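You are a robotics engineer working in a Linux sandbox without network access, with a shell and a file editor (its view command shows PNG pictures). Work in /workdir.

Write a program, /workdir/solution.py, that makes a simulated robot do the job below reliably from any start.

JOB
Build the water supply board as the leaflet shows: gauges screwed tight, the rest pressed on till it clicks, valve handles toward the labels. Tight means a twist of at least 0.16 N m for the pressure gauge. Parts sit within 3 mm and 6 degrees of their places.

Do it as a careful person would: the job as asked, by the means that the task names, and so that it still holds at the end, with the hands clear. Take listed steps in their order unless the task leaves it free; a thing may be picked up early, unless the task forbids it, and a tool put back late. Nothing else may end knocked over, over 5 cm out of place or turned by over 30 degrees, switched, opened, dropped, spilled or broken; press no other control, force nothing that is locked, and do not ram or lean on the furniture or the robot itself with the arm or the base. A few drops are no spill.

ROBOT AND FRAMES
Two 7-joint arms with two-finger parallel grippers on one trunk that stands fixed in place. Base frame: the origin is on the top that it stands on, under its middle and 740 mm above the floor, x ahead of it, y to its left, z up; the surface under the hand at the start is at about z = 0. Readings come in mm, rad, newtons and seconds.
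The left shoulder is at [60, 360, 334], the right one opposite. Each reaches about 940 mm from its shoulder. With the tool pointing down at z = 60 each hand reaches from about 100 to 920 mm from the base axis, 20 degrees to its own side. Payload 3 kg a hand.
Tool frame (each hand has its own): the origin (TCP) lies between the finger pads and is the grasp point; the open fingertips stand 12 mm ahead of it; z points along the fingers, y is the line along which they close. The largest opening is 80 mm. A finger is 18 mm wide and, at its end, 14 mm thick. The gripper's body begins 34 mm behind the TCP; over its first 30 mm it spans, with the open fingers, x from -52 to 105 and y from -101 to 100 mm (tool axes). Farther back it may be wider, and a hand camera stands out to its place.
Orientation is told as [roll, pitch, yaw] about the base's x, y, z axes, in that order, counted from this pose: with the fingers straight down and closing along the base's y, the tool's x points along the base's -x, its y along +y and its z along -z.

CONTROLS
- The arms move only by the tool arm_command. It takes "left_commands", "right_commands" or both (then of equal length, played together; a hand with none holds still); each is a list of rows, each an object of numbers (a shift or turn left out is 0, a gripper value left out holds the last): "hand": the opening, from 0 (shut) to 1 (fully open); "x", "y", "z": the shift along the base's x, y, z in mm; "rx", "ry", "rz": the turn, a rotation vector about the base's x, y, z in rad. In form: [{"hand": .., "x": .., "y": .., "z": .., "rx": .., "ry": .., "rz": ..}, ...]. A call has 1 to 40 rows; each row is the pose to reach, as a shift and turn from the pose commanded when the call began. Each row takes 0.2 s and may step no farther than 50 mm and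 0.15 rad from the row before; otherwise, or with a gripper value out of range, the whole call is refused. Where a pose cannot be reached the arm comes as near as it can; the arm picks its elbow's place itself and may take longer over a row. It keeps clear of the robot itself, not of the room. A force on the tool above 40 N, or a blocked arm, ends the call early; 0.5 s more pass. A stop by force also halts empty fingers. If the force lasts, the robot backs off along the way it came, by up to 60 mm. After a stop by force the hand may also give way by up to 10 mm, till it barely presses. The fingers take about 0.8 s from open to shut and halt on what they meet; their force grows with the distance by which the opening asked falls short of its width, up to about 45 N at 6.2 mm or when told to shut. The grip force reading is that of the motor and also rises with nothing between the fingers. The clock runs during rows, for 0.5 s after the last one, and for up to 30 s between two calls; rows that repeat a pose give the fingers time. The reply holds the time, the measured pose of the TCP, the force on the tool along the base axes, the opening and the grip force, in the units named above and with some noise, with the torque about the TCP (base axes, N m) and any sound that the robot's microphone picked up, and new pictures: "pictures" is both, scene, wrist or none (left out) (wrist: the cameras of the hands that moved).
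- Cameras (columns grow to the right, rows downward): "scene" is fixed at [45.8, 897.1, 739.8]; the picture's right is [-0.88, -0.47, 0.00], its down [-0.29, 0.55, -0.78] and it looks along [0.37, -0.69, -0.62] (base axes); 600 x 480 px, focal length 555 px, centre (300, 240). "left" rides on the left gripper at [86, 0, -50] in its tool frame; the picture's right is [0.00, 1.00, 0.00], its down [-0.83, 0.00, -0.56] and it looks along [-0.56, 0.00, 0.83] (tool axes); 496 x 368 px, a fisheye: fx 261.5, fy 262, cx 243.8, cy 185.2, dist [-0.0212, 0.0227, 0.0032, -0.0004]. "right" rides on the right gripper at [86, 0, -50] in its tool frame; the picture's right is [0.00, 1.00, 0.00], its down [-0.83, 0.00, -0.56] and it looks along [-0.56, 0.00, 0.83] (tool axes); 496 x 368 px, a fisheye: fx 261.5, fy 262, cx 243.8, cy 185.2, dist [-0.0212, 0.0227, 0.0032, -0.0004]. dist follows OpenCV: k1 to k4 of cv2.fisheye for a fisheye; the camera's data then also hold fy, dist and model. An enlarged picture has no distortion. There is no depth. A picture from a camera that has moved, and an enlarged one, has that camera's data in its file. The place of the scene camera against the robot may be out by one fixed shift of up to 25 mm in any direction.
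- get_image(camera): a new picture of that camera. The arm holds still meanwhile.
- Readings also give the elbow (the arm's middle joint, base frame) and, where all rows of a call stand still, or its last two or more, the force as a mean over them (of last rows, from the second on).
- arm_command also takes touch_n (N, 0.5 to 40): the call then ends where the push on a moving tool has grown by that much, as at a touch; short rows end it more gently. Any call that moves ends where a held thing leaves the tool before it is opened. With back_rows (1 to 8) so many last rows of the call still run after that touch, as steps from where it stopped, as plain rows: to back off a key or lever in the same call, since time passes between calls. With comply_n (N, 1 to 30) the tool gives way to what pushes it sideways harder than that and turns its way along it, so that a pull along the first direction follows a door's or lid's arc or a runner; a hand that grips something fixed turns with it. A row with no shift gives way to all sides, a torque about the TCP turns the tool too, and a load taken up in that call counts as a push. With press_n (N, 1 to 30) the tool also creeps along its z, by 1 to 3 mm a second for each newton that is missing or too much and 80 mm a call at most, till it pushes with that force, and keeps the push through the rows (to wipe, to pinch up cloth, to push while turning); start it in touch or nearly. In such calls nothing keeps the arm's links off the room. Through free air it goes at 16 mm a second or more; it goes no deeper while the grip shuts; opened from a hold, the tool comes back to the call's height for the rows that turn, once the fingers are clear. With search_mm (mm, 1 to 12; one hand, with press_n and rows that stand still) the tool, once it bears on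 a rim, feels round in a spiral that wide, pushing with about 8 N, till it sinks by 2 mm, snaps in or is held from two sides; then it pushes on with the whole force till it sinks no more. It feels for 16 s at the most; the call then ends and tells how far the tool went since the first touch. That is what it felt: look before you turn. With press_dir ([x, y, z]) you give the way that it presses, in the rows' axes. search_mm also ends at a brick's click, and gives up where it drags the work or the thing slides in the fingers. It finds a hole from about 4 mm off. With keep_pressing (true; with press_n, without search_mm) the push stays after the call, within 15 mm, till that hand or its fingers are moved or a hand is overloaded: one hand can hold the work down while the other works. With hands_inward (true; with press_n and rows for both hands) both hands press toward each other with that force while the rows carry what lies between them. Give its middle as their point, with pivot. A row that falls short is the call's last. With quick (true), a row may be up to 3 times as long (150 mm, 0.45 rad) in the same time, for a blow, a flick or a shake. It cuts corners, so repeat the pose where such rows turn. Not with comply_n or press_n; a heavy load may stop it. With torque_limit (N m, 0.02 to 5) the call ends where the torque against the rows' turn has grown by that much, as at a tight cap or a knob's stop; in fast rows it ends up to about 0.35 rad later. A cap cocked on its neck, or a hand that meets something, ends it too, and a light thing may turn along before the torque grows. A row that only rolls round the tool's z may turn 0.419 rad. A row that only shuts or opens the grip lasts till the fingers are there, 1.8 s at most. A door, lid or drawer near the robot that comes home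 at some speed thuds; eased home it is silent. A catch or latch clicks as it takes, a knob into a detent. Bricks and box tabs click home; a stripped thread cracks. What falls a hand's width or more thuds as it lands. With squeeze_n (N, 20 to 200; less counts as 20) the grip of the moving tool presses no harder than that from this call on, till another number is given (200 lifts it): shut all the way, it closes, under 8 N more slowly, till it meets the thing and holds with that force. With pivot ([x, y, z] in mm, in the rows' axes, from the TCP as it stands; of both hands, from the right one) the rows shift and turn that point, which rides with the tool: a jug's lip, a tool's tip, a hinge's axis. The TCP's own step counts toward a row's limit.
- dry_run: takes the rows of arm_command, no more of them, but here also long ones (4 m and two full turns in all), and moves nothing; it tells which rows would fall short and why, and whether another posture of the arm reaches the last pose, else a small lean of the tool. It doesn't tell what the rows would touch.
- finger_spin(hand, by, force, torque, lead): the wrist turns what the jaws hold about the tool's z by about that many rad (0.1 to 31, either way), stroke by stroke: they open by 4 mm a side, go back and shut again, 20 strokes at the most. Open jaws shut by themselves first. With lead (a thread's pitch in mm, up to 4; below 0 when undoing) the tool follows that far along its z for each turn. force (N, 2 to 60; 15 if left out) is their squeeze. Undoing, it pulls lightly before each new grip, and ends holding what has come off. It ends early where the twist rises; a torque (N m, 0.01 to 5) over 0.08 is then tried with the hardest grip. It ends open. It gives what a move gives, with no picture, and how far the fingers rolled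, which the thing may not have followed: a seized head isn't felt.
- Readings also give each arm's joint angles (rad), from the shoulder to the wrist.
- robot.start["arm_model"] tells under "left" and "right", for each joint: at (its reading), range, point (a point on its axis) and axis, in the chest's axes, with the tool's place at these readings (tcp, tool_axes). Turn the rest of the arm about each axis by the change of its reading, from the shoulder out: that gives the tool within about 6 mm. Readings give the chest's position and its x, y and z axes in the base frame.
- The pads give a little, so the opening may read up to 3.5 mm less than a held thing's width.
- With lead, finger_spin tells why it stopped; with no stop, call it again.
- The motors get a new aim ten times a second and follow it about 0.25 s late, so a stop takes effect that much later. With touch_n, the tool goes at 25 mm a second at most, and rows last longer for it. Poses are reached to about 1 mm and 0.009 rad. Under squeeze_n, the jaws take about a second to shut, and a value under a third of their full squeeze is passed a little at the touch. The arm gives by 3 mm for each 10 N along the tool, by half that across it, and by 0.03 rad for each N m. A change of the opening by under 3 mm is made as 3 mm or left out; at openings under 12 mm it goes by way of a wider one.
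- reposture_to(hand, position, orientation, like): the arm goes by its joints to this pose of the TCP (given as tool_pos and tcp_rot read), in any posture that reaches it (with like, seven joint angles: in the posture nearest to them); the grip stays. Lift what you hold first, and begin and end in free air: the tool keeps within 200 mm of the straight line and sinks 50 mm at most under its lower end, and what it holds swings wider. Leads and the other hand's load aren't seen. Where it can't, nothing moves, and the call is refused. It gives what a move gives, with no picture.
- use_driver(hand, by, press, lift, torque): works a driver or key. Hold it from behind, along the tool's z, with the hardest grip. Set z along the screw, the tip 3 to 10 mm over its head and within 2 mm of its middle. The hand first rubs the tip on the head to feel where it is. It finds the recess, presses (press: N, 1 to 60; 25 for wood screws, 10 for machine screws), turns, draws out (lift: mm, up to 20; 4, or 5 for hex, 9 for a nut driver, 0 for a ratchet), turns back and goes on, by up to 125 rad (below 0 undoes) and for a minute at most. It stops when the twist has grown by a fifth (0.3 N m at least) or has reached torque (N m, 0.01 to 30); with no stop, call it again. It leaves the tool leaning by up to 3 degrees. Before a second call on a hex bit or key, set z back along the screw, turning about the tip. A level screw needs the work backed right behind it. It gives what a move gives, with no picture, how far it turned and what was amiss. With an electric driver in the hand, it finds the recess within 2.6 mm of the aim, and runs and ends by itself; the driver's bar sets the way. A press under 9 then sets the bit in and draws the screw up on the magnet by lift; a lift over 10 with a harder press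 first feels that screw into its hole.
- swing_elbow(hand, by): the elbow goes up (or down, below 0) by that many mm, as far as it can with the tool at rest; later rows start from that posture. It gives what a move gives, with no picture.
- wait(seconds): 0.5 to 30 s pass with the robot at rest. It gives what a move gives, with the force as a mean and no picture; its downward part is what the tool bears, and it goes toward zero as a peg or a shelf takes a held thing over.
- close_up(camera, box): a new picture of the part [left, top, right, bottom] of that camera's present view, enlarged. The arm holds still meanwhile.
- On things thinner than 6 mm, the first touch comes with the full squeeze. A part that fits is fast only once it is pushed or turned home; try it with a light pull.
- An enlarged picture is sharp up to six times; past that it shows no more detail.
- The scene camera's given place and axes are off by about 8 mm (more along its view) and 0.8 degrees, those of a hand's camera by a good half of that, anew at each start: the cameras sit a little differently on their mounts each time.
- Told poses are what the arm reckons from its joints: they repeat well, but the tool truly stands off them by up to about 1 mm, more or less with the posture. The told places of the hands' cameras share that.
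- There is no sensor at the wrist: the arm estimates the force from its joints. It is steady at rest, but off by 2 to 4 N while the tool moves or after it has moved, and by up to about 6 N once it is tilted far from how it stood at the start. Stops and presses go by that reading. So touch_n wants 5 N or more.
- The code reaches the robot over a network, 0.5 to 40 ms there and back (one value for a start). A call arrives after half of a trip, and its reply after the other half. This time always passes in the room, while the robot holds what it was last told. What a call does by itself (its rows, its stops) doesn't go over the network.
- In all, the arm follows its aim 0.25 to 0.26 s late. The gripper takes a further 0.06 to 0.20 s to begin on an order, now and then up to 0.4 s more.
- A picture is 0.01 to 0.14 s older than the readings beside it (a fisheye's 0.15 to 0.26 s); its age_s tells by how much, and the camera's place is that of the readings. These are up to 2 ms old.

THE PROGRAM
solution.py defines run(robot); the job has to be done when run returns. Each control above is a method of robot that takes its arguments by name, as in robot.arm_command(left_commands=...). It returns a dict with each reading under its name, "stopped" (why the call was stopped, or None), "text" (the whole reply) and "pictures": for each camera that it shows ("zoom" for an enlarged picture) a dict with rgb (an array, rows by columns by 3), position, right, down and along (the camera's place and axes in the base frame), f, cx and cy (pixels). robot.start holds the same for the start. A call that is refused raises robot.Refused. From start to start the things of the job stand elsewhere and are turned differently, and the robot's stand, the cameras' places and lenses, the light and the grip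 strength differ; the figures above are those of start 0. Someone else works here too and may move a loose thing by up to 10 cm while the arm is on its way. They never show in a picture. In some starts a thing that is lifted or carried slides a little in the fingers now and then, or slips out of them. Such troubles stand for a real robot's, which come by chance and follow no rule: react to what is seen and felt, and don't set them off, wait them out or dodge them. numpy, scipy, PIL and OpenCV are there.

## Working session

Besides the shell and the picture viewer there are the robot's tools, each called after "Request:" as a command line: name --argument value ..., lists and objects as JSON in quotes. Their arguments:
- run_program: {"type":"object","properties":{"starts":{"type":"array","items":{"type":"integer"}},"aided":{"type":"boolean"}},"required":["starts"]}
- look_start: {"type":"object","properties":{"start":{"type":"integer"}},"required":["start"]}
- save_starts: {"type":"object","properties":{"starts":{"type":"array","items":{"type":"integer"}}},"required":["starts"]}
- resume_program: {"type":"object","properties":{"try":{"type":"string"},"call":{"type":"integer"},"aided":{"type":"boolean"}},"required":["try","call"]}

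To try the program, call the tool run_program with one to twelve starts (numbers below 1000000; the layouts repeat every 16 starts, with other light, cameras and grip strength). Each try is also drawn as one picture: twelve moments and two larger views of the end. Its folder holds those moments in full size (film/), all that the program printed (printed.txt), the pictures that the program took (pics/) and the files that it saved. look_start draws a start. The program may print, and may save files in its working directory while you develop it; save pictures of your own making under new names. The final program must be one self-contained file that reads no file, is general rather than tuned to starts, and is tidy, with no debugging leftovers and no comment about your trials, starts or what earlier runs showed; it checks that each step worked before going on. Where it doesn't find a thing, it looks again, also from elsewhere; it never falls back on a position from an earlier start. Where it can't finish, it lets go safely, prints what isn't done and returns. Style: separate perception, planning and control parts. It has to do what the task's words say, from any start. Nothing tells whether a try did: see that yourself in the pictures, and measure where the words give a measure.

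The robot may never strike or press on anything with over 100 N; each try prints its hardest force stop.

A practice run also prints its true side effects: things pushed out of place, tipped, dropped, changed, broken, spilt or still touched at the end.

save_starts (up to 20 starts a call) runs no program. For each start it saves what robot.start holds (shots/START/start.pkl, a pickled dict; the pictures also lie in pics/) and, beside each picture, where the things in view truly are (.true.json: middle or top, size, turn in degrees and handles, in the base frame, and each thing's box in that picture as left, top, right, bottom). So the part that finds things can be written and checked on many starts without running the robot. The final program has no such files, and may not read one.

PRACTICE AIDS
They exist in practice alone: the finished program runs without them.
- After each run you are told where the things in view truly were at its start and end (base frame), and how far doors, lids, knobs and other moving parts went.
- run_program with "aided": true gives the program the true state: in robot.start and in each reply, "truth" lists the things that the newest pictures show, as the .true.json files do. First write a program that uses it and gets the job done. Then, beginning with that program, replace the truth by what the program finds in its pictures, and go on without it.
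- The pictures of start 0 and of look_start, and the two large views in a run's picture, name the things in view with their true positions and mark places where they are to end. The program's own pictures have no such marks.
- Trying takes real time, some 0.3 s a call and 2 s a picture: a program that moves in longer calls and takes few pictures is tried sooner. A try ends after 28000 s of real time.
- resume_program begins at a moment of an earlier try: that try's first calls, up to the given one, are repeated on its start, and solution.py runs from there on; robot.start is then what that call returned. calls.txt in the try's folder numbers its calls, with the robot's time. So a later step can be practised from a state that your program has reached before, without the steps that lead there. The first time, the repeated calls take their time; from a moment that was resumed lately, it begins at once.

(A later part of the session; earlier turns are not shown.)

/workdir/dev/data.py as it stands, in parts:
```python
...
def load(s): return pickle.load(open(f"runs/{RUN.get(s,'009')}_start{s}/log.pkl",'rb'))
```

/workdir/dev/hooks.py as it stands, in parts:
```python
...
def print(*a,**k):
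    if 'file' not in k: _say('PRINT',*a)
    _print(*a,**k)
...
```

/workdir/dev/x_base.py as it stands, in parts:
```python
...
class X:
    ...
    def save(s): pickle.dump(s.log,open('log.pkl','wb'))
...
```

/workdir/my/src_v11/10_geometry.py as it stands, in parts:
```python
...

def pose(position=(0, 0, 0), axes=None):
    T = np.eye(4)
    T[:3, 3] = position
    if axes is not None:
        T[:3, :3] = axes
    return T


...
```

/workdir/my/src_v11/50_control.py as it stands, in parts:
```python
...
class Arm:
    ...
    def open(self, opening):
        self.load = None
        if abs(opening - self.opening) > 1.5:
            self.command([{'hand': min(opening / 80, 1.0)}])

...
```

Request:
run_program --starts '[96,97,98,99,100,101,102,103,104,105,106,107]' --aided false

```text
start 96: the program ran to its end; ended at 1640 s after 1047 calls; force stops 1, the hardest at 40 N; side effects: none; picture: runs/039_start96/film.png
truly, at the start (base frame, mm): cold water header middle [452.0, -402.0, 32.0], turned 165.0 degrees; hot water header middle [364.0, -288.0, 32.0], turned 7.0 degrees; pressure gauge middle [605.0, 272.0, 22.0], turned -132.0 degrees; pressure gauge middle [475.0, 1.0, 22.0], turned 123.0 degrees; cold ball valve middle [198.0, 202.0, 15.0], turned -139.0 degrees; cold ball valve middle [488.0, 562.0, 15.0], turned 15.0 degrees; cold ball valve middle [234.0, 273.0, 21.0], turned 121.0 degrees; hot ball valve middle [654.0, 354.0, 15.0], turned 101.0 degrees; hot ball valve middle [335.0, 355.0, 24.0], turned 141.0 degrees; brass end stop middle [293.0, 279.0, 21.0], turned 141.0 degrees; brass end stop middle [296.0, 504.0, 12.0], turned -116.0 degrees; brass end stop middle [522.0, 182.0, 12.0], turned -107.0 degrees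; leaflet middle [639.0, -4.0, 193.0], turned -91.0 degrees; fitting pegboard middle [365.0, 340.0, 10.0], turned -90.0 degrees
truly, at the end (base frame, mm): cold water header middle [274.0, -5.0, 62.0], turned -90.0 degrees; hot water header middle [386.0, -5.0, 62.0], turned -90.0 degrees; pressure gauge middle [386.0, 113.0, 89.0], turned 175.0 degrees; pressure gauge middle [274.0, 113.0, 89.0], turned -54.0 degrees; cold ball valve middle [266.0, 43.0, 111.0], turned -92.0 degrees; cold ball valve middle [266.0, -137.0, 111.0], turned -89.0 degrees; cold ball valve middle [266.0, -77.0, 111.0], turned -89.0 degrees; hot ball valve middle [378.0, -77.0, 111.0], turned -91.0 degrees; hot ball valve middle [378.0, 43.0, 111.0], turned -91.0 degrees; brass end stop middle [274.0, -17.0, 88.0], turned -77.0 degrees; brass end stop middle [386.0, -137.0, 88.0], turned 29.0 degrees; brass end stop middle [386.0, -17.0, 88.0], turned -168.0 degrees
Setback: the hands found no way to meet.
The water supply board is built.

start 97: the program ran to its end; ended at 1959 s after 1208 calls; force stops 1, the hardest at 40 N; side effects: none; picture: runs/039_start97/film.png
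truly, at the start (base frame, mm): cold water header middle [306.0, -447.0, 32.0], turned 2.0 degrees; hot water header middle [358.0, -379.0, 32.0], turned -5.0 degrees; pressure gauge middle [476.0, 48.0, 22.0], turned -19.0 degrees; pressure gauge middle [179.0, 29.0, 24.0], turned 95.0 degrees; cold ball valve middle [20.0, 190.0, 15.0], turned -143.0 degrees; cold ball valve middle [177.0, 283.0, 15.0], turned 149.0 degrees; cold ball valve middle [471.0, -101.0, 20.0], turned 172.0 degrees; hot ball valve middle [584.0, 221.0, 15.0], turned -8.0 degrees; hot ball valve middle [176.0, 133.0, 15.0], turned 70.0 degrees; brass end stop middle [442.0, 419.0, 12.0], turned 74.0 degrees; brass end stop middle [347.0, 171.0, 21.0], turned 39.0 degrees; brass end stop middle [432.0, 226.0, 21.0], turned 178.0 degrees; leaflet middle [635.0, -93.0, 193.0], turned -91.0 degrees; fitting pegboard middle [365.0, 240.0, 10.0], turned -90.0 degrees
truly, at the end (base frame, mm): cold water header middle [274.0, -105.0, 62.0], turned -90.0 degrees; hot water header middle [386.0, -105.0, 62.0], turned -90.0 degrees; pressure gauge middle [274.0, 13.0, 89.0], turned -98.0 degrees; pressure gauge middle [386.0, 13.0, 89.0], turned 53.0 degrees; cold ball valve middle [266.0, -237.0, 111.0], turned -91.0 degrees; cold ball valve middle [266.0, -57.0, 111.0], turned -88.0 degrees; cold ball valve middle [266.0, -177.0, 111.0], turned -90.0 degrees; hot ball valve middle [378.0, -177.0, 111.0], turned -90.0 degrees; hot ball valve middle [378.0, -57.0, 111.0], turned -91.0 degrees; brass end stop middle [386.0, -117.0, 88.0], turned 60.0 degrees; brass end stop middle [386.0, -237.0, 88.0], turned -18.0 degrees; brass end stop middle [274.0, -117.0, 88.0], turned 132.0 degrees
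Setback: the end stop slipped out of the right hand.
Setback: the gauge slipped out of the right hand.
Setback: the blue valve slipped out of the right hand.
The water supply board is built.

start 98: the program ran to its end; ended at 1745 s after 1107 calls; force stops 2, the hardest at 40 N; side effects: none; picture: runs/039_start98/film.png
truly, at the start (base frame, mm): cold water header middle [264.0, -597.0, 32.0], turned 163.0 degrees; hot water header middle [229.0, -475.0, 32.0], turned 8.0 degrees; pressure gauge middle [511.0, 264.0, 22.0], turned 170.0 degrees; pressure gauge middle [415.0, 180.0, 31.0], turned 151.0 degrees; cold ball valve middle [86.0, 75.0, 15.0], turned 147.0 degrees; cold ball valve middle [250.0, 311.0, 16.0], turned -136.0 degrees; hot ball valve middle [83.0, 166.0, 15.0], turned 156.0 degrees; brass end stop middle [453.0, 4.0, 12.0], turned 70.0 degrees; brass end stop middle [431.0, 337.0, 12.0], turned 180.0 degrees; brass end stop middle [455.0, 66.0, 12.0], turned 66.0 degrees; leaflet middle [589.0, -155.0, 193.0], turned -90.0 degrees; panel schedule middle [941.0, 65.0, 233.0], turned 90.0 degrees; leaflet middle [941.0, -375.0, 233.0], turned 90.0 degrees
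truly, at the end (base frame, mm): cold water header middle [224.0, -155.0, 62.0], turned -90.0 degrees; hot water header middle [336.0, -155.0, 62.0], turned -90.0 degrees; pressure gauge middle [336.0, -37.0, 89.0], turned -151.0 degrees; pressure gauge middle [224.0, -37.0, 89.0], turned -157.0 degrees; cold ball valve middle [216.0, -227.0, 111.0], turned -91.0 degrees; cold ball valve middle [216.0, -107.0, 111.0], turned -90.0 degrees; cold ball valve middle [216.0, -287.0, 111.0], turned -92.0 degrees; hot ball valve middle [328.0, -107.0, 111.0], turned -90.0 degrees; hot ball valve middle [328.0, -227.0, 111.0], turned -88.0 degrees; brass end stop middle [224.0, -167.0, 88.0], turned -122.0 degrees; brass end stop middle [336.0, -167.0, 88.0], turned -176.0 degrees; brass end stop middle [336.0, -287.0, 88.0], turned 157.0 degrees
The water supply board is built.

start 99: the program ran to its end; ended at 1449 s after 948 calls; force stops 0; side effects: none; picture: runs/039_start99/film.png
truly, at the start (base frame, mm): cold water header middle [308.0, -532.0, 32.0], turned -6.0 degrees; hot water header middle [479.0, -299.0, 32.0], turned 90.0 degrees; pressure gauge middle [424.0, 240.0, 31.0], turned 176.0 degrees; pressure gauge middle [480.0, 30.0, 22.0], turned -1.0 degrees; cold ball valve middle [468.0, 382.0, 15.0], turned 174.0 degrees; cold ball valve middle [154.0, 262.0, 15.0], turned 85.0 degrees; cold ball valve middle [492.0, 209.0, 24.0], turned -165.0 degrees; hot ball valve middle [443.0, 338.0, 17.0], turned 50.0 degrees; hot ball valve middle [176.0, 92.0, 15.0], turned 139.0 degrees; brass end stop middle [260.0, 287.0, 12.0], turned -68.0 degrees; brass end stop middle [311.0, 309.0, 21.0], turned 24.0 degrees; brass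 end stop middle [241.0, 331.0, 12.0], turned 58.0 degrees; leaflet middle [639.0, -105.0, 193.0], turned -90.0 degrees; fitting pegboard middle [421.0, 219.0, 10.0], turned -94.0 degrees
truly, at the end (base frame, mm): cold water header middle [274.0, -105.0, 62.0], turned -90.0 degrees; hot water header middle [386.0, -105.0, 62.0], turned -90.0 degrees; pressure gauge middle [386.0, 13.0, 89.0], turned 153.0 degrees; pressure gauge middle [274.0, 13.0, 89.0], turned -27.0 degrees; cold ball valve middle [266.0, -237.0, 111.0], turned -93.0 degrees; cold ball valve middle [266.0, -177.0, 111.0], turned -90.0 degrees; cold ball valve middle [266.0, -57.0, 111.0], turned -90.0 degrees; hot ball valve middle [378.0, -177.0, 111.0], turned -90.0 degrees; hot ball valve middle [378.0, -57.0, 111.0], turned -90.0 degrees; brass end stop middle [386.0, -237.0, 88.0], turned -91.0 degrees
The water supply board is built.

start 100: the program ran to its end; ended at 1630 s after 1018 calls; force stops 0; side effects: none; picture: runs/039_start100/film.png
truly, at the start (base frame, mm): cold water header middle [259.0, -560.0, 32.0], turned 19.0 degrees; hot water header middle [344.0, -418.0, 32.0], turned 6.0 degrees; pressure gauge middle [516.0, 312.0, 24.0], turned -89.0 degrees; pressure gauge middle [457.0, -265.0, 22.0], turned 36.0 degrees; cold ball valve middle [407.0, 246.0, 24.0], turned 76.0 degrees; cold ball valve middle [208.0, 370.0, 15.0], turned -165.0 degrees; cold ball valve middle [477.0, 57.0, 19.0], turned -17.0 degrees; hot ball valve middle [372.0, 358.0, 17.0], turned -120.0 degrees; hot ball valve middle [313.0, 288.0, 24.0], turned -69.0 degrees; brass end stop middle [621.0, 230.0, 12.0], turned 74.0 degrees; leaflet middle [637.0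, -92.0, 193.0], turned -92.0 degrees; fitting pegboard middle [352.0, 234.0, 10.0], turned -91.0 degrees
truly, at the end (base frame, mm): cold water header middle [274.0, -105.0, 62.0], turned -90.0 degrees; hot water header middle [386.0, -105.0, 62.0], turned -90.0 degrees; pressure gauge middle [386.0, 13.0, 89.0], turned -128.0 degrees; pressure gauge middle [274.0, 13.0, 89.0], turned 156.0 degrees; cold ball valve middle [266.0, -177.0, 111.0], turned -92.0 degrees; cold ball valve middle [266.0, -237.0, 111.0], turned -90.0 degrees; cold ball valve middle [266.0, -57.0, 111.0], turned -89.0 degrees; hot ball valve middle [378.0, -177.0, 111.0], turned -89.0 degrees; hot ball valve middle [378.0, -57.0, 111.0], turned -91.0 degrees; brass end stop middle [386.0, -237.0, 88.0], turned 170.0 degrees; brass end stop middle [386.0, -117.0, 88.0], turned 58.0 degrees; brass end stop middle [274.0, -117.0, 88.0], turned 124.0 degrees
The water supply board is built.

start 101: the program ran to its end; ended at 1576 s after 991 calls; force stops 0; side effects: none; picture: runs/039_start101/film.png
truly, at the start (base frame, mm): cold water header middle [388.0, -358.0, 32.0], turned -18.0 degrees; hot water header middle [303.0, -201.0, 32.0], turned -172.0 degrees; pressure gauge middle [151.0, 528.0, 22.0], turned 74.0 degrees; pressure gauge middle [473.0, 662.0, 24.0], turned 123.0 degrees; cold ball valve middle [132.0, 461.0, 15.0], turned -82.0 degrees; cold ball valve middle [350.0, 580.0, 15.0], turned -11.0 degrees; cold ball valve middle [433.0, 614.0, 15.0], turned 2.0 degrees; hot ball valve middle [328.0, 401.0, 25.0], turned -73.0 degrees; hot ball valve middle [376.0, 310.0, 29.0], turned -23.0 degrees; brass end stop middle [652.0, 360.0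, 12.0], turned -91.0 degrees; brass end stop middle [541.0, 585.0, 12.0], turned -39.0 degrees; brass end stop middle [446.0, 409.0, 21.0], turned 134.0 degrees; leaflet middle [644.0, 103.0, 193.0], turned -90.0 degrees; fitting pegboard middle [334.0, 411.0, 10.0], turned -89.0 degrees
truly, at the end (base frame, mm): cold water header middle [274.0, 95.0, 62.0], turned -90.0 degrees; hot water header middle [386.0, 95.0, 62.0], turned -90.0 degrees; pressure gauge middle [386.0, 213.0, 89.0], turned 82.0 degrees; pressure gauge middle [274.0, 213.0, 89.0], turned 22.0 degrees; cold ball valve middle [266.0, 143.0, 111.0], turned -90.0 degrees; cold ball valve middle [266.0, 23.0, 111.0], turned -89.0 degrees; cold ball valve middle [266.0, -37.0, 111.0], turned -91.0 degrees; hot ball valve middle [378.0, 23.0, 111.0], turned -89.0 degrees; hot ball valve middle [378.0, 143.0, 111.0], turned -90.0 degrees; brass end stop middle [386.0, -37.0, 88.0], turned -3.0 degrees; brass end stop middle [386.0, 83.0, 88.0], turned 63.0 degrees; brass end stop middle [274.0, 83.0, 88.0], turned 61.0 degrees
The water supply board is built.

start 102: the program ran to its end; ended at 1446 s after 937 calls; force stops 0; side effects: none; picture: runs/039_start102/film.png
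truly, at the start (base frame, mm): cold water header middle [223.0, -528.0, 32.0], turned -9.0 degrees; hot water header middle [470.0, -267.0, 32.0], turned -103.0 degrees; pressure gauge middle [398.0, 413.0, 22.0], turned 81.0 degrees; pressure gauge middle [403.0, 118.0, 20.0], turned 179.0 degrees; cold ball valve middle [482.0, 115.0, 15.0], turned -17.0 degrees; cold ball valve middle [490.0, 342.0, 21.0], turned 27.0 degrees; cold ball valve middle [177.0, 128.0, 15.0], turned -25.0 degrees; hot ball valve middle [590.0, 176.0, 15.0], turned -109.0 degrees; hot ball valve middle [250.0, 410.0, 15.0], turned -117.0 degrees; brass end stop middle [137.0, 243.0, 12.0], turned 30.0 degrees; brass end stop middle [335.0, 395.0, 12.0], turned -76.0 degrees; brass end stop middle [602.0, 337.0, 12.0], turned 177.0 degrees; leaflet middle [639.0, -105.0, 193.0], turned -90.0 degrees; panel schedule middle [991.0, 115.0, 233.0], turned 90.0 degrees; fitting pegboard middle [365.0, 240.0, 10.0], turned -90.0 degrees
truly, at the end (base frame, mm): cold water header middle [274.0, -105.0, 62.0], turned -90.0 degrees; hot water header middle [386.0, -105.0, 62.0], turned -90.0 degrees; pressure gauge middle [274.0, 13.0, 89.0], turned -93.0 degrees; cold ball valve middle [266.0, -57.0, 111.0], turned -91.0 degrees; cold ball valve middle [266.0, -237.0, 111.0], turned -90.0 degrees; cold ball valve middle [266.0, -177.0, 111.0], turned -91.0 degrees; hot ball valve middle [378.0, -57.0, 111.0], turned -89.0 degrees; hot ball valve middle [378.0, -177.0, 111.0], turned -90.0 degrees; brass end stop middle [386.0, -237.0, 88.0], turned 59.0 degrees
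The water supply board is built.

start 103: the program ran to its end; ended at 1689 s after 1055 calls; force stops 2, the hardest at 40 N; side effects: none; picture: runs/039_start103/film.png
truly, at the start (base frame, mm): cold water header middle [318.0, -410.0, 32.0], turned 10.0 degrees; hot water header middle [454.0, -276.0, 32.0], turned 176.0 degrees; pressure gauge middle [396.0, 520.0, 22.0], turned -10.0 degrees; pressure gauge middle [374.0, 306.0, 31.0], turned -8.0 degrees; cold ball valve middle [402.0, 368.0, 25.0], turned 0.0 degrees; cold ball valve middle [467.0, 121.0, 19.0], turned -8.0 degrees; cold ball valve middle [387.0, 229.0, 23.0], turned 130.0 degrees; hot ball valve middle [146.0, 242.0, 15.0], turned 145.0 degrees; hot ball valve middle [558.0, 251.0, 15.0], turned 107.0 degrees; brass end stop middle [466.0, 188.0, 12.0], turned -46.0 degrees; brass end stop middle [289.0, 525.0, 12.0], turned -78.0 degrees; brass end stop middle [104.0, 202.0, 12.0], turned -112.0 degrees; leaflet middle [639.0, -5.0, 193.0], turned -90.0 degrees; fitting pegboard middle [365.0, 340.0, 10.0], turned -90.0 degrees
truly, at the end (base frame, mm): cold water header middle [274.0, -5.0, 62.0], turned -90.0 degrees; hot water header middle [386.0, -5.0, 62.0], turned -90.0 degrees; pressure gauge middle [386.0, 113.0, 89.0], turned -8.0 degrees; pressure gauge middle [274.0, 113.0, 89.0], turned -57.0 degrees; cold ball valve middle [266.0, -77.0, 111.0], turned -90.0 degrees; cold ball valve middle [266.0, -137.0, 111.0], turned -91.0 degrees; cold ball valve middle [266.0, 43.0, 111.0], turned -90.0 degrees; hot ball valve middle [378.0, 43.0, 111.0], turned -89.0 degrees; hot ball valve middle [378.0, -77.0, 111.0], turned -91.0 degrees; brass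 end stop middle [386.0, -137.0, 88.0], turned 8.0 degrees; brass end stop middle [386.0, -17.0, 88.0], turned 30.0 degrees; brass end stop middle [274.0, -17.0, 88.0], turned -152.0 degrees
The water supply board is built.

start 104: the program ran to its end; ended at 1902 s after 1248 calls; force stops 3, the hardest at 40 N; side effects: none; picture: runs/039_start104/film.png
truly, at the start (base frame, mm): cold water header middle [533.0, -352.0, 32.0], turned 159.0 degrees; hot water header middle [325.0, -196.0, 32.0], turned 0.0 degrees; pressure gauge middle [312.0, 530.0, 22.0], turned 104.0 degrees; pressure gauge middle [465.0, -6.0, 22.0], turned 169.0 degrees; cold ball valve middle [327.0, 297.0, 24.0], turned 43.0 degrees; cold ball valve middle [183.0, 192.0, 15.0], turned 21.0 degrees; cold ball valve middle [234.0, 314.0, 21.0], turned 166.0 degrees; hot ball valve middle [476.0, 107.0, 19.0], turned 16.0 degrees; hot ball valve middle [480.0, 537.0, 15.0], turned -162.0 degrees; brass end stop middle [516.0, 216.0, 12.0], turned 69.0 degrees; brass end stop middle [615.0, 363.0, 12.0], turned -7.0 degrees; brass end stop middle [119.0, 171.0, 12.0], turned -155.0 degrees; fitting pegboard middle [367.0, 378.0, 10.0], turned -90.0 degrees; leaflet middle [639.0, 45.0, 193.0], turned -90.0 degrees
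truly, at the end (base frame, mm): cold water header middle [274.0, 45.0, 62.0], turned -90.0 degrees; hot water header middle [386.0, 45.0, 62.0], turned -90.0 degrees; pressure gauge middle [274.0, 163.0, 89.0], turned 159.0 degrees; pressure gauge middle [483.0, -92.0, 18.0], turned 176.0 degrees; cold ball valve middle [266.0, 93.0, 111.0], turned -90.0 degrees; cold ball valve middle [266.0, -87.0, 111.0], turned -90.0 degrees; cold ball valve middle [266.0, -27.0, 111.0], turned -91.0 degrees; hot ball valve middle [378.0, 93.0, 111.0], turned -91.0 degrees; hot ball valve middle [378.0, -27.0, 111.0], turned -91.0 degrees; brass end stop middle [386.0, -87.0, 88.0], turned 92.0 degrees; brass end stop middle [386.0, 33.0, 88.0], turned 60.0 degrees; brass end stop middle [274.0, 33.0, 88.0], turned 119.0 degrees
Setback: the gauge has moved.
Setback: the gauge is no longer where it was.
Setback: the gauge is no longer where it was.
Setback: the gauge could not be gripped.
Setback: the gauge could not be gripped.
Setback: the gauge could not be gripped.
Setback: the gauge could not be gripped.
Setback: the gauge could not be gripped.
Setback: the gauge could not be gripped.
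Setback: the gauge could not be gripped.
Setback: the gauge could not be gripped.
Setback: the blue valve slipped out of the right hand.
Not done: gauge on the red header.

start 105: the program ran to its end; ended at 1861 s after 1169 calls; force stops 3, the hardest at 40 N; side effects: none; picture: runs/039_start105/film.png
truly, at the start (base frame, mm): cold water header middle [454.0, -488.0, 32.0], turned -11.0 degrees; hot water header middle [385.0, -356.0, 32.0], turned 3.0 degrees; pressure gauge middle [530.0, 315.0, 22.0], turned 93.0 degrees; pressure gauge middle [469.0, 93.0, 24.0], turned 179.0 degrees; cold ball valve middle [255.0, 379.0, 15.0], turned 154.0 degrees; cold ball valve middle [379.0, 178.0, 24.0], turned 127.0 degrees; cold ball valve middle [722.0, 243.0, 15.0], turned 13.0 degrees; hot ball valve middle [307.0, 148.0, 24.0], turned -120.0 degrees; brass end stop middle [465.0, 389.0, 12.0], turned -71.0 degrees; brass end stop middle [586.0, 192.0, 12.0], turned -140.0 degrees; brass end stop middle [511.0, -6.0, 12.0], turned -71.0 degrees; leaflet middle [639.0, -105.0, 193.0], turned -90.0 degrees; fitting pegboard middle [346.0, 225.0, 10.0], turned -92.0 degrees
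truly, at the end (base frame, mm): cold water header middle [274.0, -105.0, 62.0], turned -90.0 degrees; hot water header middle [386.0, -105.0, 62.0], turned -90.0 degrees; pressure gauge middle [274.0, 13.0, 89.0], turned 49.0 degrees; pressure gauge middle [386.0, 13.0, 89.0], turned 106.0 degrees; cold ball valve middle [266.0, -177.0, 111.0], turned -90.0 degrees; cold ball valve middle [266.0, -57.0, 111.0], turned -89.0 degrees; cold ball valve middle [266.0, -237.0, 111.0], turned -91.0 degrees; hot ball valve middle [378.0, -57.0, 111.0], turned -91.0 degrees; hot ball valve middle [378.0, -177.0, 111.0], turned -90.0 degrees; brass end stop middle [386.0, -117.0, 88.0], turned 68.0 degrees; brass end stop middle [386.0, -237.0, 88.0], turned -167.0 degrees
The water supply board is built.

start 106: the program ran to its end; ended at 1832 s after 1149 calls; force stops 2, the hardest at 43 N; side effects: none; picture: runs/039_start106/film.png
truly, at the start (base frame, mm): cold water header middle [243.0, -567.0, 32.0], turned -169.0 degrees; hot water header middle [426.0, -441.0, 32.0], turned -172.0 degrees; pressure gauge middle [427.0, 370.0, 22.0], turned 44.0 degrees; pressure gauge middle [423.0, -19.0, 22.0], turned 104.0 degrees; cold ball valve middle [173.0, 89.0, 18.0], turned -121.0 degrees; cold ball valve middle [220.0, 312.0, 17.0], turned -117.0 degrees; cold ball valve middle [355.0, 81.0, 23.0], turned 120.0 degrees; hot ball valve middle [43.0, 79.0, 15.0], turned -144.0 degrees; hot ball valve middle [597.0, 110.0, 15.0], turned -77.0 degrees; brass end stop middle [298.0, 136.0, 21.0], turned 173.0 degrees; brass end stop middle [395.0, 225.0, 21.0], turned 10.0 degrees; brass end stop middle [81.0, 222.0, 12.0], turned 57.0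 degrees; leaflet middle [591.0, -166.0, 193.0], turned -91.0 degrees; fitting pegboard middle [315.0, 190.0, 10.0], turned -90.0 degrees; panel schedule middle [941.0, 65.0, 233.0], turned 90.0 degrees
truly, at the end (base frame, mm): cold water header middle [224.0, -155.0, 62.0], turned -90.0 degrees; hot water header middle [336.0, -155.0, 62.0], turned -90.0 degrees; pressure gauge middle [336.0, -37.0, 89.0], turned 55.0 degrees; pressure gauge middle [224.0, -37.0, 89.0], turned 64.0 degrees; cold ball valve middle [216.0, -227.0, 111.0], turned -90.0 degrees; cold ball valve middle [216.0, -287.0, 111.0], turned -88.0 degrees; cold ball valve middle [216.0, -107.0, 111.0], turned -91.0 degrees; hot ball valve middle [328.0, -227.0, 111.0], turned -90.0 degrees; hot ball valve middle [328.0, -107.0, 111.0], turned -87.0 degrees; brass end stop middle [224.0, -167.0, 88.0], turned 148.0 degrees; brass end stop middle [336.0, -167.0, 88.0], turned 139.0 degrees; brass end stop middle [336.0, -287.0, 88.0], turned 37.0 degrees
Setback: the end stop slipped out of the right hand.
Setback: the right hand was held up.
Setback: the right hand was held up.
The water supply board is built.

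start 107: the program ran to its end; ended at 1528 s after 999 calls; force stops 1, the hardest at 40 N; side effects: none; picture: runs/039_start107/film.png
truly, at the start (base frame, mm): cold water header middle [395.0, -411.0, 32.0], turned -177.0 degrees; hot water header middle [370.0, -277.0, 32.0], turned -11.0 degrees; pressure gauge middle [458.0, 162.0, 22.0], turned 70.0 degrees; pressure gauge middle [481.0, -8.0, 22.0], turned -28.0 degrees; cold ball valve middle [379.0, 240.0, 21.0], turned -148.0 degrees; cold ball valve middle [465.0, 304.0, 24.0], turned 153.0 degrees; cold ball valve middle [555.0, 346.0, 15.0], turned 34.0 degrees; hot ball valve middle [254.0, 498.0, 15.0], turned -132.0 degrees; hot ball valve middle [236.0, 285.0, 21.0], turned 105.0 degrees; brass end stop middle [367.0, 459.0, 17.0], turned 86.0 degrees; brass end stop middle [454.0, 435.0, 21.0], turned 117.0 degrees; brass end stop middle [523.0, 201.0, 12.0], turned -92.0 degrees; leaflet middle [639.0, -5.0, 193.0], turned -90.0 degrees; fitting pegboard middle [365.0, 340.0, 10.0], turned -90.0 degrees
truly, at the end (base frame, mm): cold water header middle [274.0, -5.0, 62.0], turned -90.0 degrees; hot water header middle [386.0, -5.0, 62.0], turned -90.0 degrees; pressure gauge middle [274.0, 113.0, 89.0], turned -49.0 degrees; cold ball valve middle [266.0, 43.0, 111.0], turned -91.0 degrees; cold ball valve middle [266.0, -77.0, 111.0], turned -92.0 degrees; hot ball valve middle [378.0, -77.0, 111.0], turned -91.0 degrees; hot ball valve middle [378.0, 43.0, 111.0], turned -90.0 degrees; brass end stop middle [386.0, -137.0, 88.0], turned 178.0 degrees
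The water supply board is built.
```

```bash
cd /workdir; cat src/*.py | cmp - solution.py && echo "solution = src"; ls runs/039_start104; ls runs/039_start104/pics | wc -l; ls runs/039_start104/pics | tail -5; head -c 1500 runs/039_start104/calls.txt; echo; for d in runs/039*; do echo $d snaps $(grep -o -i snap $d/calls.txt | wc -l) pops $(grep -o -i "pop" $d/calls.txt | wc -l); done
```

```text
solution = src
calls.txt
film
film.png
pics
printed.txt
solution.py
508
983_zoom.png
995_zoom.json
995_zoom.png
996_zoom.json
996_zoom.png
1 0.1 s get_image
2 0.1 s get_image
3 2.0 s arm_command
4 3.7 s arm_command
5 5.5 s reposture_to
6 7.4 s reposture_to
7 8.9 s reposture_to
8 10.2 s reposture_to
9 10.3 s get_image
10 12.4 s reposture_to
11 13.9 s reposture_to
12 14.0 s close_up
13 15.6 s reposture_to
14 15.6 s close_up
15 17.3 s reposture_to
16 17.3 s close_up
17 18.9 s reposture_to
18 18.9 s close_up
19 20.5 s reposture_to
20 20.5 s close_up
21 22.4 s reposture_to
22 24.0 s reposture_to
23 25.6 s reposture_to
24 25.6 s close_up
25 27.1 s reposture_to
26 27.1 s close_up
27 28.7 s reposture_to
28 30.2 s reposture_to
29 30.2 s close_up
30 32.1 s reposture_to
31 34.0 s reposture_to
32 36.5 s reposture_to
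33 38.8 s reposture_to
34 38.9 s close_up
35 40.2 s reposture_to
36 40.3 s close_up
37 41.7 s reposture_to
38 41.7 s close_up
39 43.1 s reposture_to
40 44.6 s reposture_to
41 44.6 s close_up
42 46.2 s reposture_to
43 47.7 s reposture_to
44 47.8 s close_up
45 49.4 s reposture_to
46 51.0 s reposture_to
47 52.6 s reposture_to
48 52.7 s close_up
49 54.0 s reposture_to
50 54.0 s close_up
51 55.6 s reposture_to
52 55.6 s close_up
53 59.5 s reposture_to
54 62.1 s reposture_to
55 63.6 s reposture_to
56 65.1 s reposture_to
57 66.6 s reposture_to
58 66.6 s close_up
59 66.7 s close_up
60 68.4 s reposture_to
61 70.0 s reposture_to
62 71.7 s reposture_to
63 73.4 s reposture_to
64 75.0 s reposture_to
65 75.1 s close_up
66 75.1 s close_up
67 77.2 s reposture_to
68 77.2 s close_up
69 77.3 s close_up
70 77.3 s close_up
71 77.4 s
runs/039_start100 snaps 0 pops 0
runs/039_start101 snaps 0 pops 0
runs/039_start102 snaps 0 pops 0
runs/039_start103 snaps 0 pops 0
runs/039_start104 snaps 0 pops 0
runs/039_start105 snaps 0 pops 0
runs/039_start106 snaps 0 pops 0
runs/039_start107 snaps 0 pops 0
runs/039_start96 snaps 0 pops 0
runs/039_start97 snaps 0 pops 0
runs/039_start98 snaps 0 pops 0
runs/039_start99 snaps 0 pops 0
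```

View /workdir/runs/039_start104/film.png

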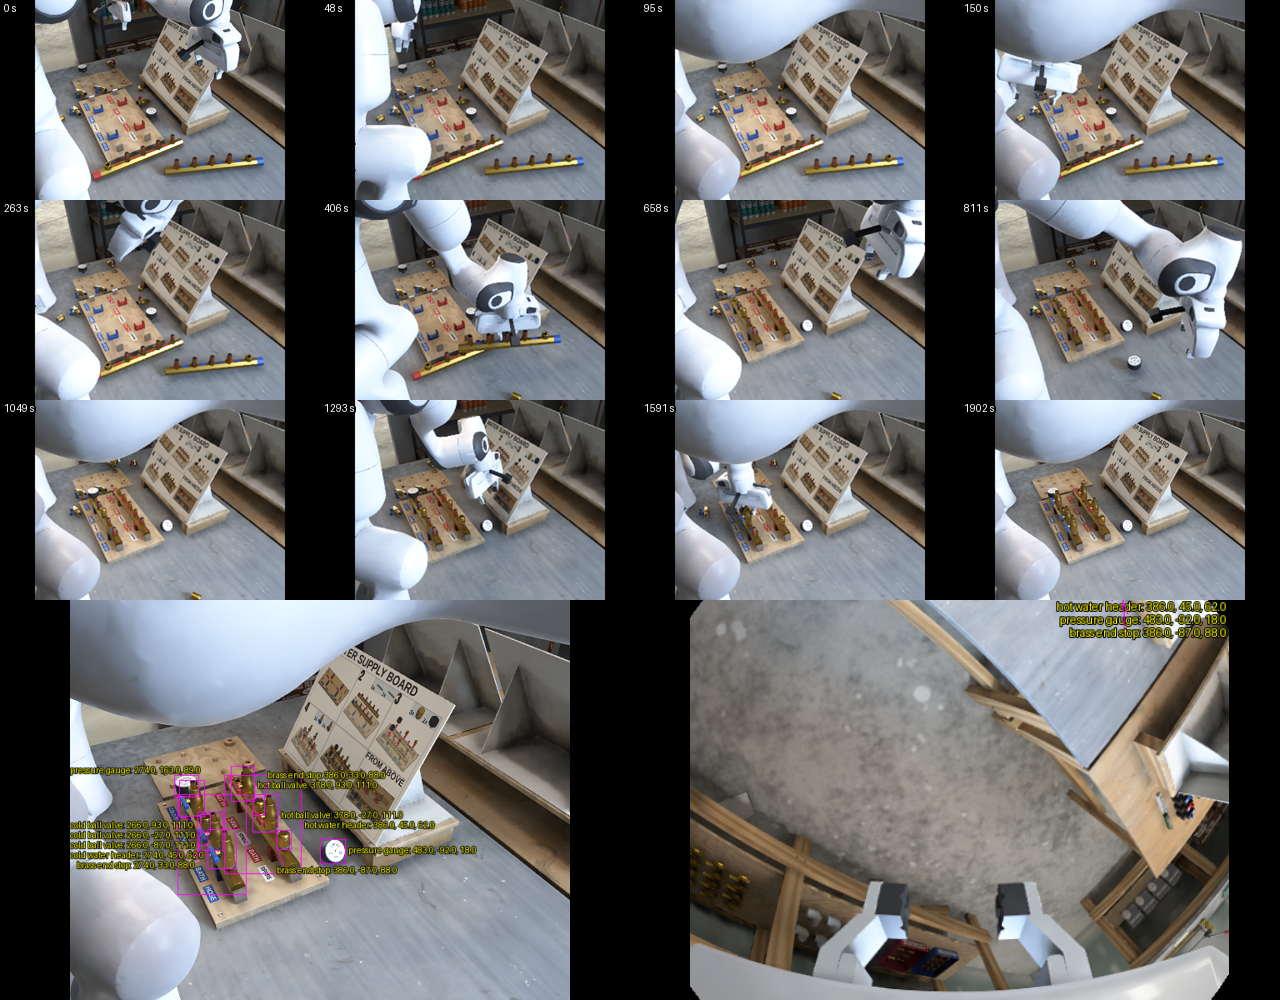

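```bash
cd /workdir; export OMP_NUM_THREADS=1 OPENBLAS_NUM_THREADS=1; cat runs/039_start104/pics/995_zoom.json; echo; cat > dev/t_z3.py <<'E'
import json,glob,sys,numpy as np,cv2
from PIL import Image
d='/workdir/runs/039_start104/'; t={int(l.split()[0]):l.split()[1] for l in open(d+'calls.txt')}
ims=[]
for f in sorted(glob.glob(d+'pics/*.json'),key=lambda f:int(f.split('/')[-1].split('_')[0])):
    j=json.load(open(f)); n=int(f.split('/')[-1].split('_')[0])
    if 'position' not in j or 'scene' in f: continue
    e=np.array(j['position']); im=np.array(Image.open(f[:-4]+'png').convert('RGB'))
    for P in ((483,-92,18),(465,-6,22)):
        q=np.array([j['right'],j['down'],j['along']])@(np.array(P)-e); uv=q[:2]/q[2]*j['f']+(j['cx'],j['cy'])
        if q[2]>0 and np.abs(uv/im.shape[1::-1]-0.5).max()<0.2 and np.linalg.norm(q)<300:
            print(n,t.get(n),e.round(),P); ims.append(cv2.putText(cv2.resize(im,(220,220)),f'{n}',(5,20),0,0.7,(255,255,0),2)); break
ims=ims[:30]
while len(ims)%6: ims.append(0*ims[0])
Image.fromarray(np.vstack([np.hstack(ims[i:i+6]) for i in range(0,len(ims),6)])).save('/workdir/my/z3.png')
E
python dev/t_z3.py
```

```text
{"position": [407.2, 218.0, 134.2], "right": [-1.0, 0.0002, -0.0001], "down": [-0.0, 0.6815, 0.732], "along": [0.0002, 0.732, -0.6815], "f": 391.2, "cx": 214.6, "cy": 48.4, "age_s": 0.172}
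498 715.3 [424. -74. 261.] (465, -6, 22)
502 723.8 [530. 108. 232.] (465, -6, 22)
510 737.6 [396.  -6. 151.] (465, -6, 22)
841 1317.2 [ 424. -135.  253.] (483, -92, 18)
845 1323.4 [557.  19. 223.] (483, -92, 18)
848 1325.2 [ 526. -164.  253.] (483, -92, 18)
852 1332.6 [372. -32. 223.] (483, -92, 18)
855 1338.7 [372. -32. 223.] (483, -92, 18)
859 1345.4 [ 526. -164.  253.] (483, -92, 18)
862 1348.6 [ 451. -163.  253.] (483, -92, 18)
866 1353.3 [557.  20. 223.] (483, -92, 18)
869 1356.9 [ 526. -164.  253.] (483, -92, 18)
873 1362.2 [371. -31. 224.] (483, -92, 18)
875 1365.6 [372. -31. 223.] (483, -92, 18)
879 1369.1 [ 526. -164.  253.] (483, -92, 18)
882 1373.9 [ 452. -164.  252.] (483, -92, 18)
886 1377.0 [557.  19. 224.] (483, -92, 18)
890 1380.8 [ 527. -164.  253.] (483, -92, 18)
894 1388.0 [372. -31. 224.] (483, -92, 18)
1283 None [312. -69. 226.] (465, -6, 22)
1289 None [310. -68. 226.] (465, -6, 22)
1297 None [310. -68. 226.] (465, -6, 22)
```

View /workdir/my/z3.png

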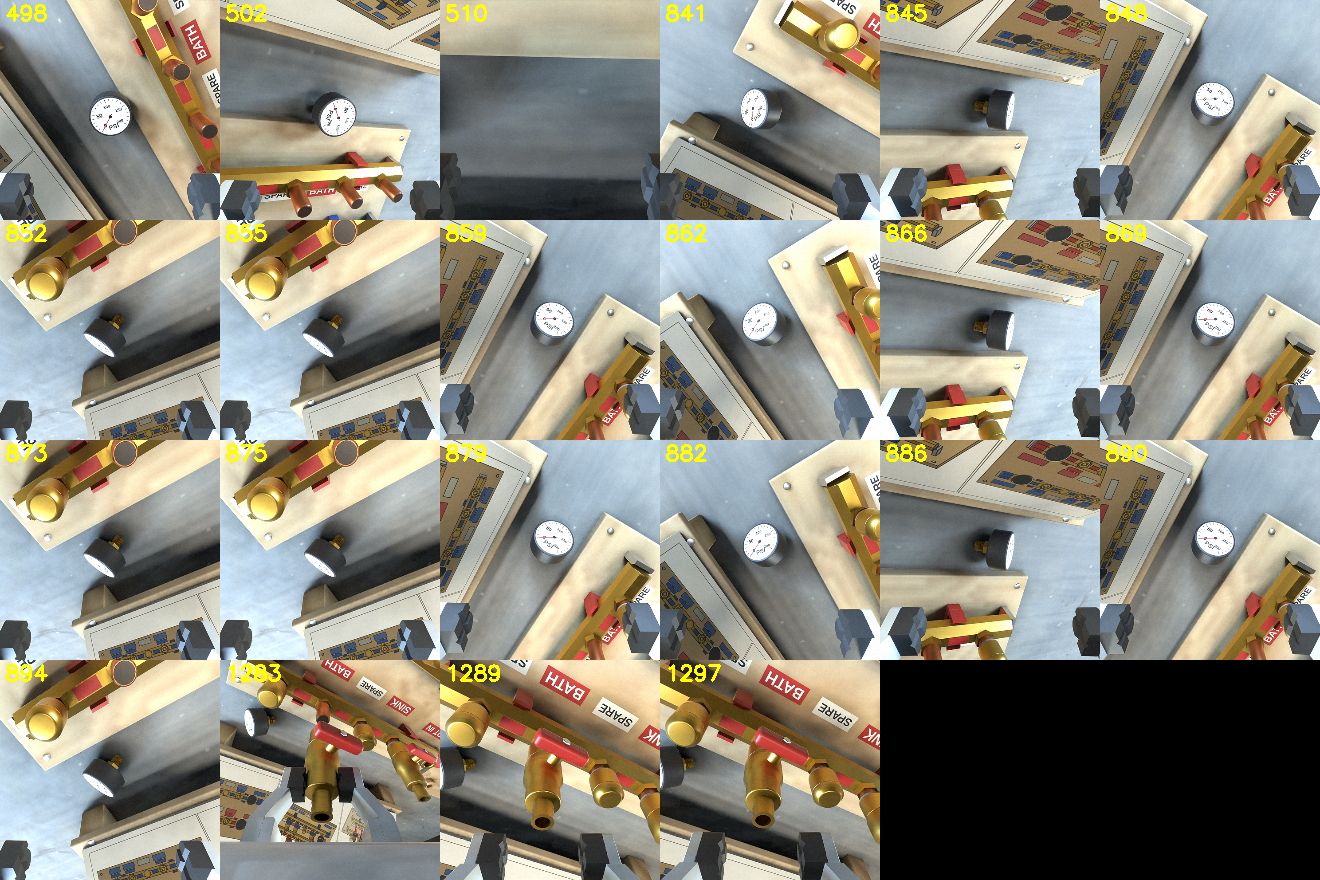

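```bash
cd /workdir; cat > dev/t_z4.py <<'E'
# the last pictures (the final review) of some tries
import glob,sys,numpy as np,cv2
from PIL import Image
rows=[]
for run in sys.argv[1:]:
    fs=sorted(glob.glob(f'/workdir/runs/{run}/pics/*_*.png'),key=lambda f:int(f.split('/')[-1].split('_')[0]))[-12:]
    ims=[Image.open(f).convert('RGB') for f in fs]
    ims=[cv2.putText(np.array(im.resize((200,200))),run[-3:],(3,16),0,0.55,(255,255,0),2) for im in ims]
    rows+=[np.hstack(ims[:6]),np.hstack(ims[6:])]
Image.fromarray(np.vstack(rows)).save('/workdir/my/z4.png')
E
python dev/t_z4.py 039_start99 039_start102 039_start105 039_start107; cat dev/t_g1.py; cat dev/inject2.py; cat dev/t_j5.py
```

```text
exec(open('/workdir/dev/lib.py').read()); exec(open('/workdir/dev/sv.py').read())
BYNAME={k.name:k for k in KINDS.values()}
def bench_of(s):
    import os
    f=f'my/board{s}.pkl'
    if not os.path.exists(f): pickle.dump(load_survey(s)[0].board,open(f,'wb'))
    bench=Bench(pickle.load(open(f,'rb'))); inv=pickle.load(open(f'my/inv{s}.pkl','rb')); bench.pegboard=PEGBOARD.moved(inv[-1][1])
    bench.loose=[Part(BYNAME[n],T) for n,T in inv[:-1]]; return bench
def gdesc(p):
    g=p.grasp; T=p.way.poses[-1]; e=(p.way.poses[0]-p.way.poses[1])[:3,3].round().astype(int).tolist()
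    return f"{p.hand[0]} {'UP' if g.upright else 'side'} w{g.width:.0f}+{g.spare:.0f} at{g.local[:3,3].round().astype(int).tolist()} tilt{angle_between(T[:3,2],-UP)/DEG:.0f} m{g.merit:.1f}"+(' SKEW' if g.skew else '')+(f' e{e}' if e!=[0,0,65] else '')
if __name__=='__main__':
  for s in map(int,sys.argv[1:]):
    bench=bench_of(s); print('start',s,bench.board[:2,3].round()); T0=time.process_time()
    for place in PLACES:
            t0=time.process_time(); finals=seating_grasps(bench,place); t1=time.process_time()
            cands=sorted([p for p in bench.loose if p.kind is place.kind],key=lambda p:bench.finished().distance(p.centre[None],500)[0])
            for part in cands:
                pk=next(plan_picks(part,bench.obstacles([part]),finals),None)
                if pk: break
                a=next(plan_picks(part,bench.obstacles([part])),None)
                print('    ! no pick',part.kind.name,part.centre.round(),round(tilt_of(part.pose)),'any:',a and gdesc(a))
            t2=time.process_time(); m=''
            bench.loose.remove(part)
            if pk and not pk.grasp.upright:
                mt=next(plan_meetings(bench,pk.hand,pk.grasp,finals[OTHER[pk.hand]],pk.way.posture),None)
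                m='! NO MEETING' if mt is None else f"meet{mt.giving.poses[0][:3,3].round().astype(int).tolist()} x{abs(pk.grasp.local[:3,1]@mt.grasp.local[:3,1]):.2f} m{mt.grasp.merit:.1f}"
            print(f"  {place.kind.name:11s} {len(finals['left']):2d}/{len(finals['right']):2d}",part.centre.round().astype(int)[:2],gdesc(pk) if pk else '! NONE',m,f'{t1-t0:.1f} {t2-t1:.1f} {time.process_time()-t2:.1f}',flush=True)
            bench.fitted[place]=Part(place.kind,bench.seat(place))
# practice only: keep the old posture choice on one layout, so that the recovery from a pop gets exercised
_gb=Scout.get_bearings
def _gb2(self):
    global locking
    _gb(self)
    if abs(self.bench.board[1,3]-45)<8: _lk=locking; locking=lambda q:0*_lk(q); _say('OLD POSTURES')
Scout.get_bearings=_gb2
import sys; seeds=range(*map(int,sys.argv[1:3])); sys.argv=sys.argv[:1]
exec(open('/workdir/dev/t_j2.py').read()); exec(open('/workdir/dev/synth.py').read())
for s in seeds:
    bench=synth(s); T0=time.process_time(); PATH.clear(); PUTS.clear(); NCALL[0]=0; n=len(bench.loose)
    f=Fitter(crew_for(bench),FScout()); f.build(); print(s,bench.board[:2,3],'parts',n,'done',len(f.done),'t',round(time.process_time()-T0),'puts',len(PUTS),report(bench)[:20],flush=True)
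    for p in bench.loose: print('  left',p.kind.name,p.centre.round(),round(tilt_of(p.pose)),p.pose[:3,2],flush=True)
```

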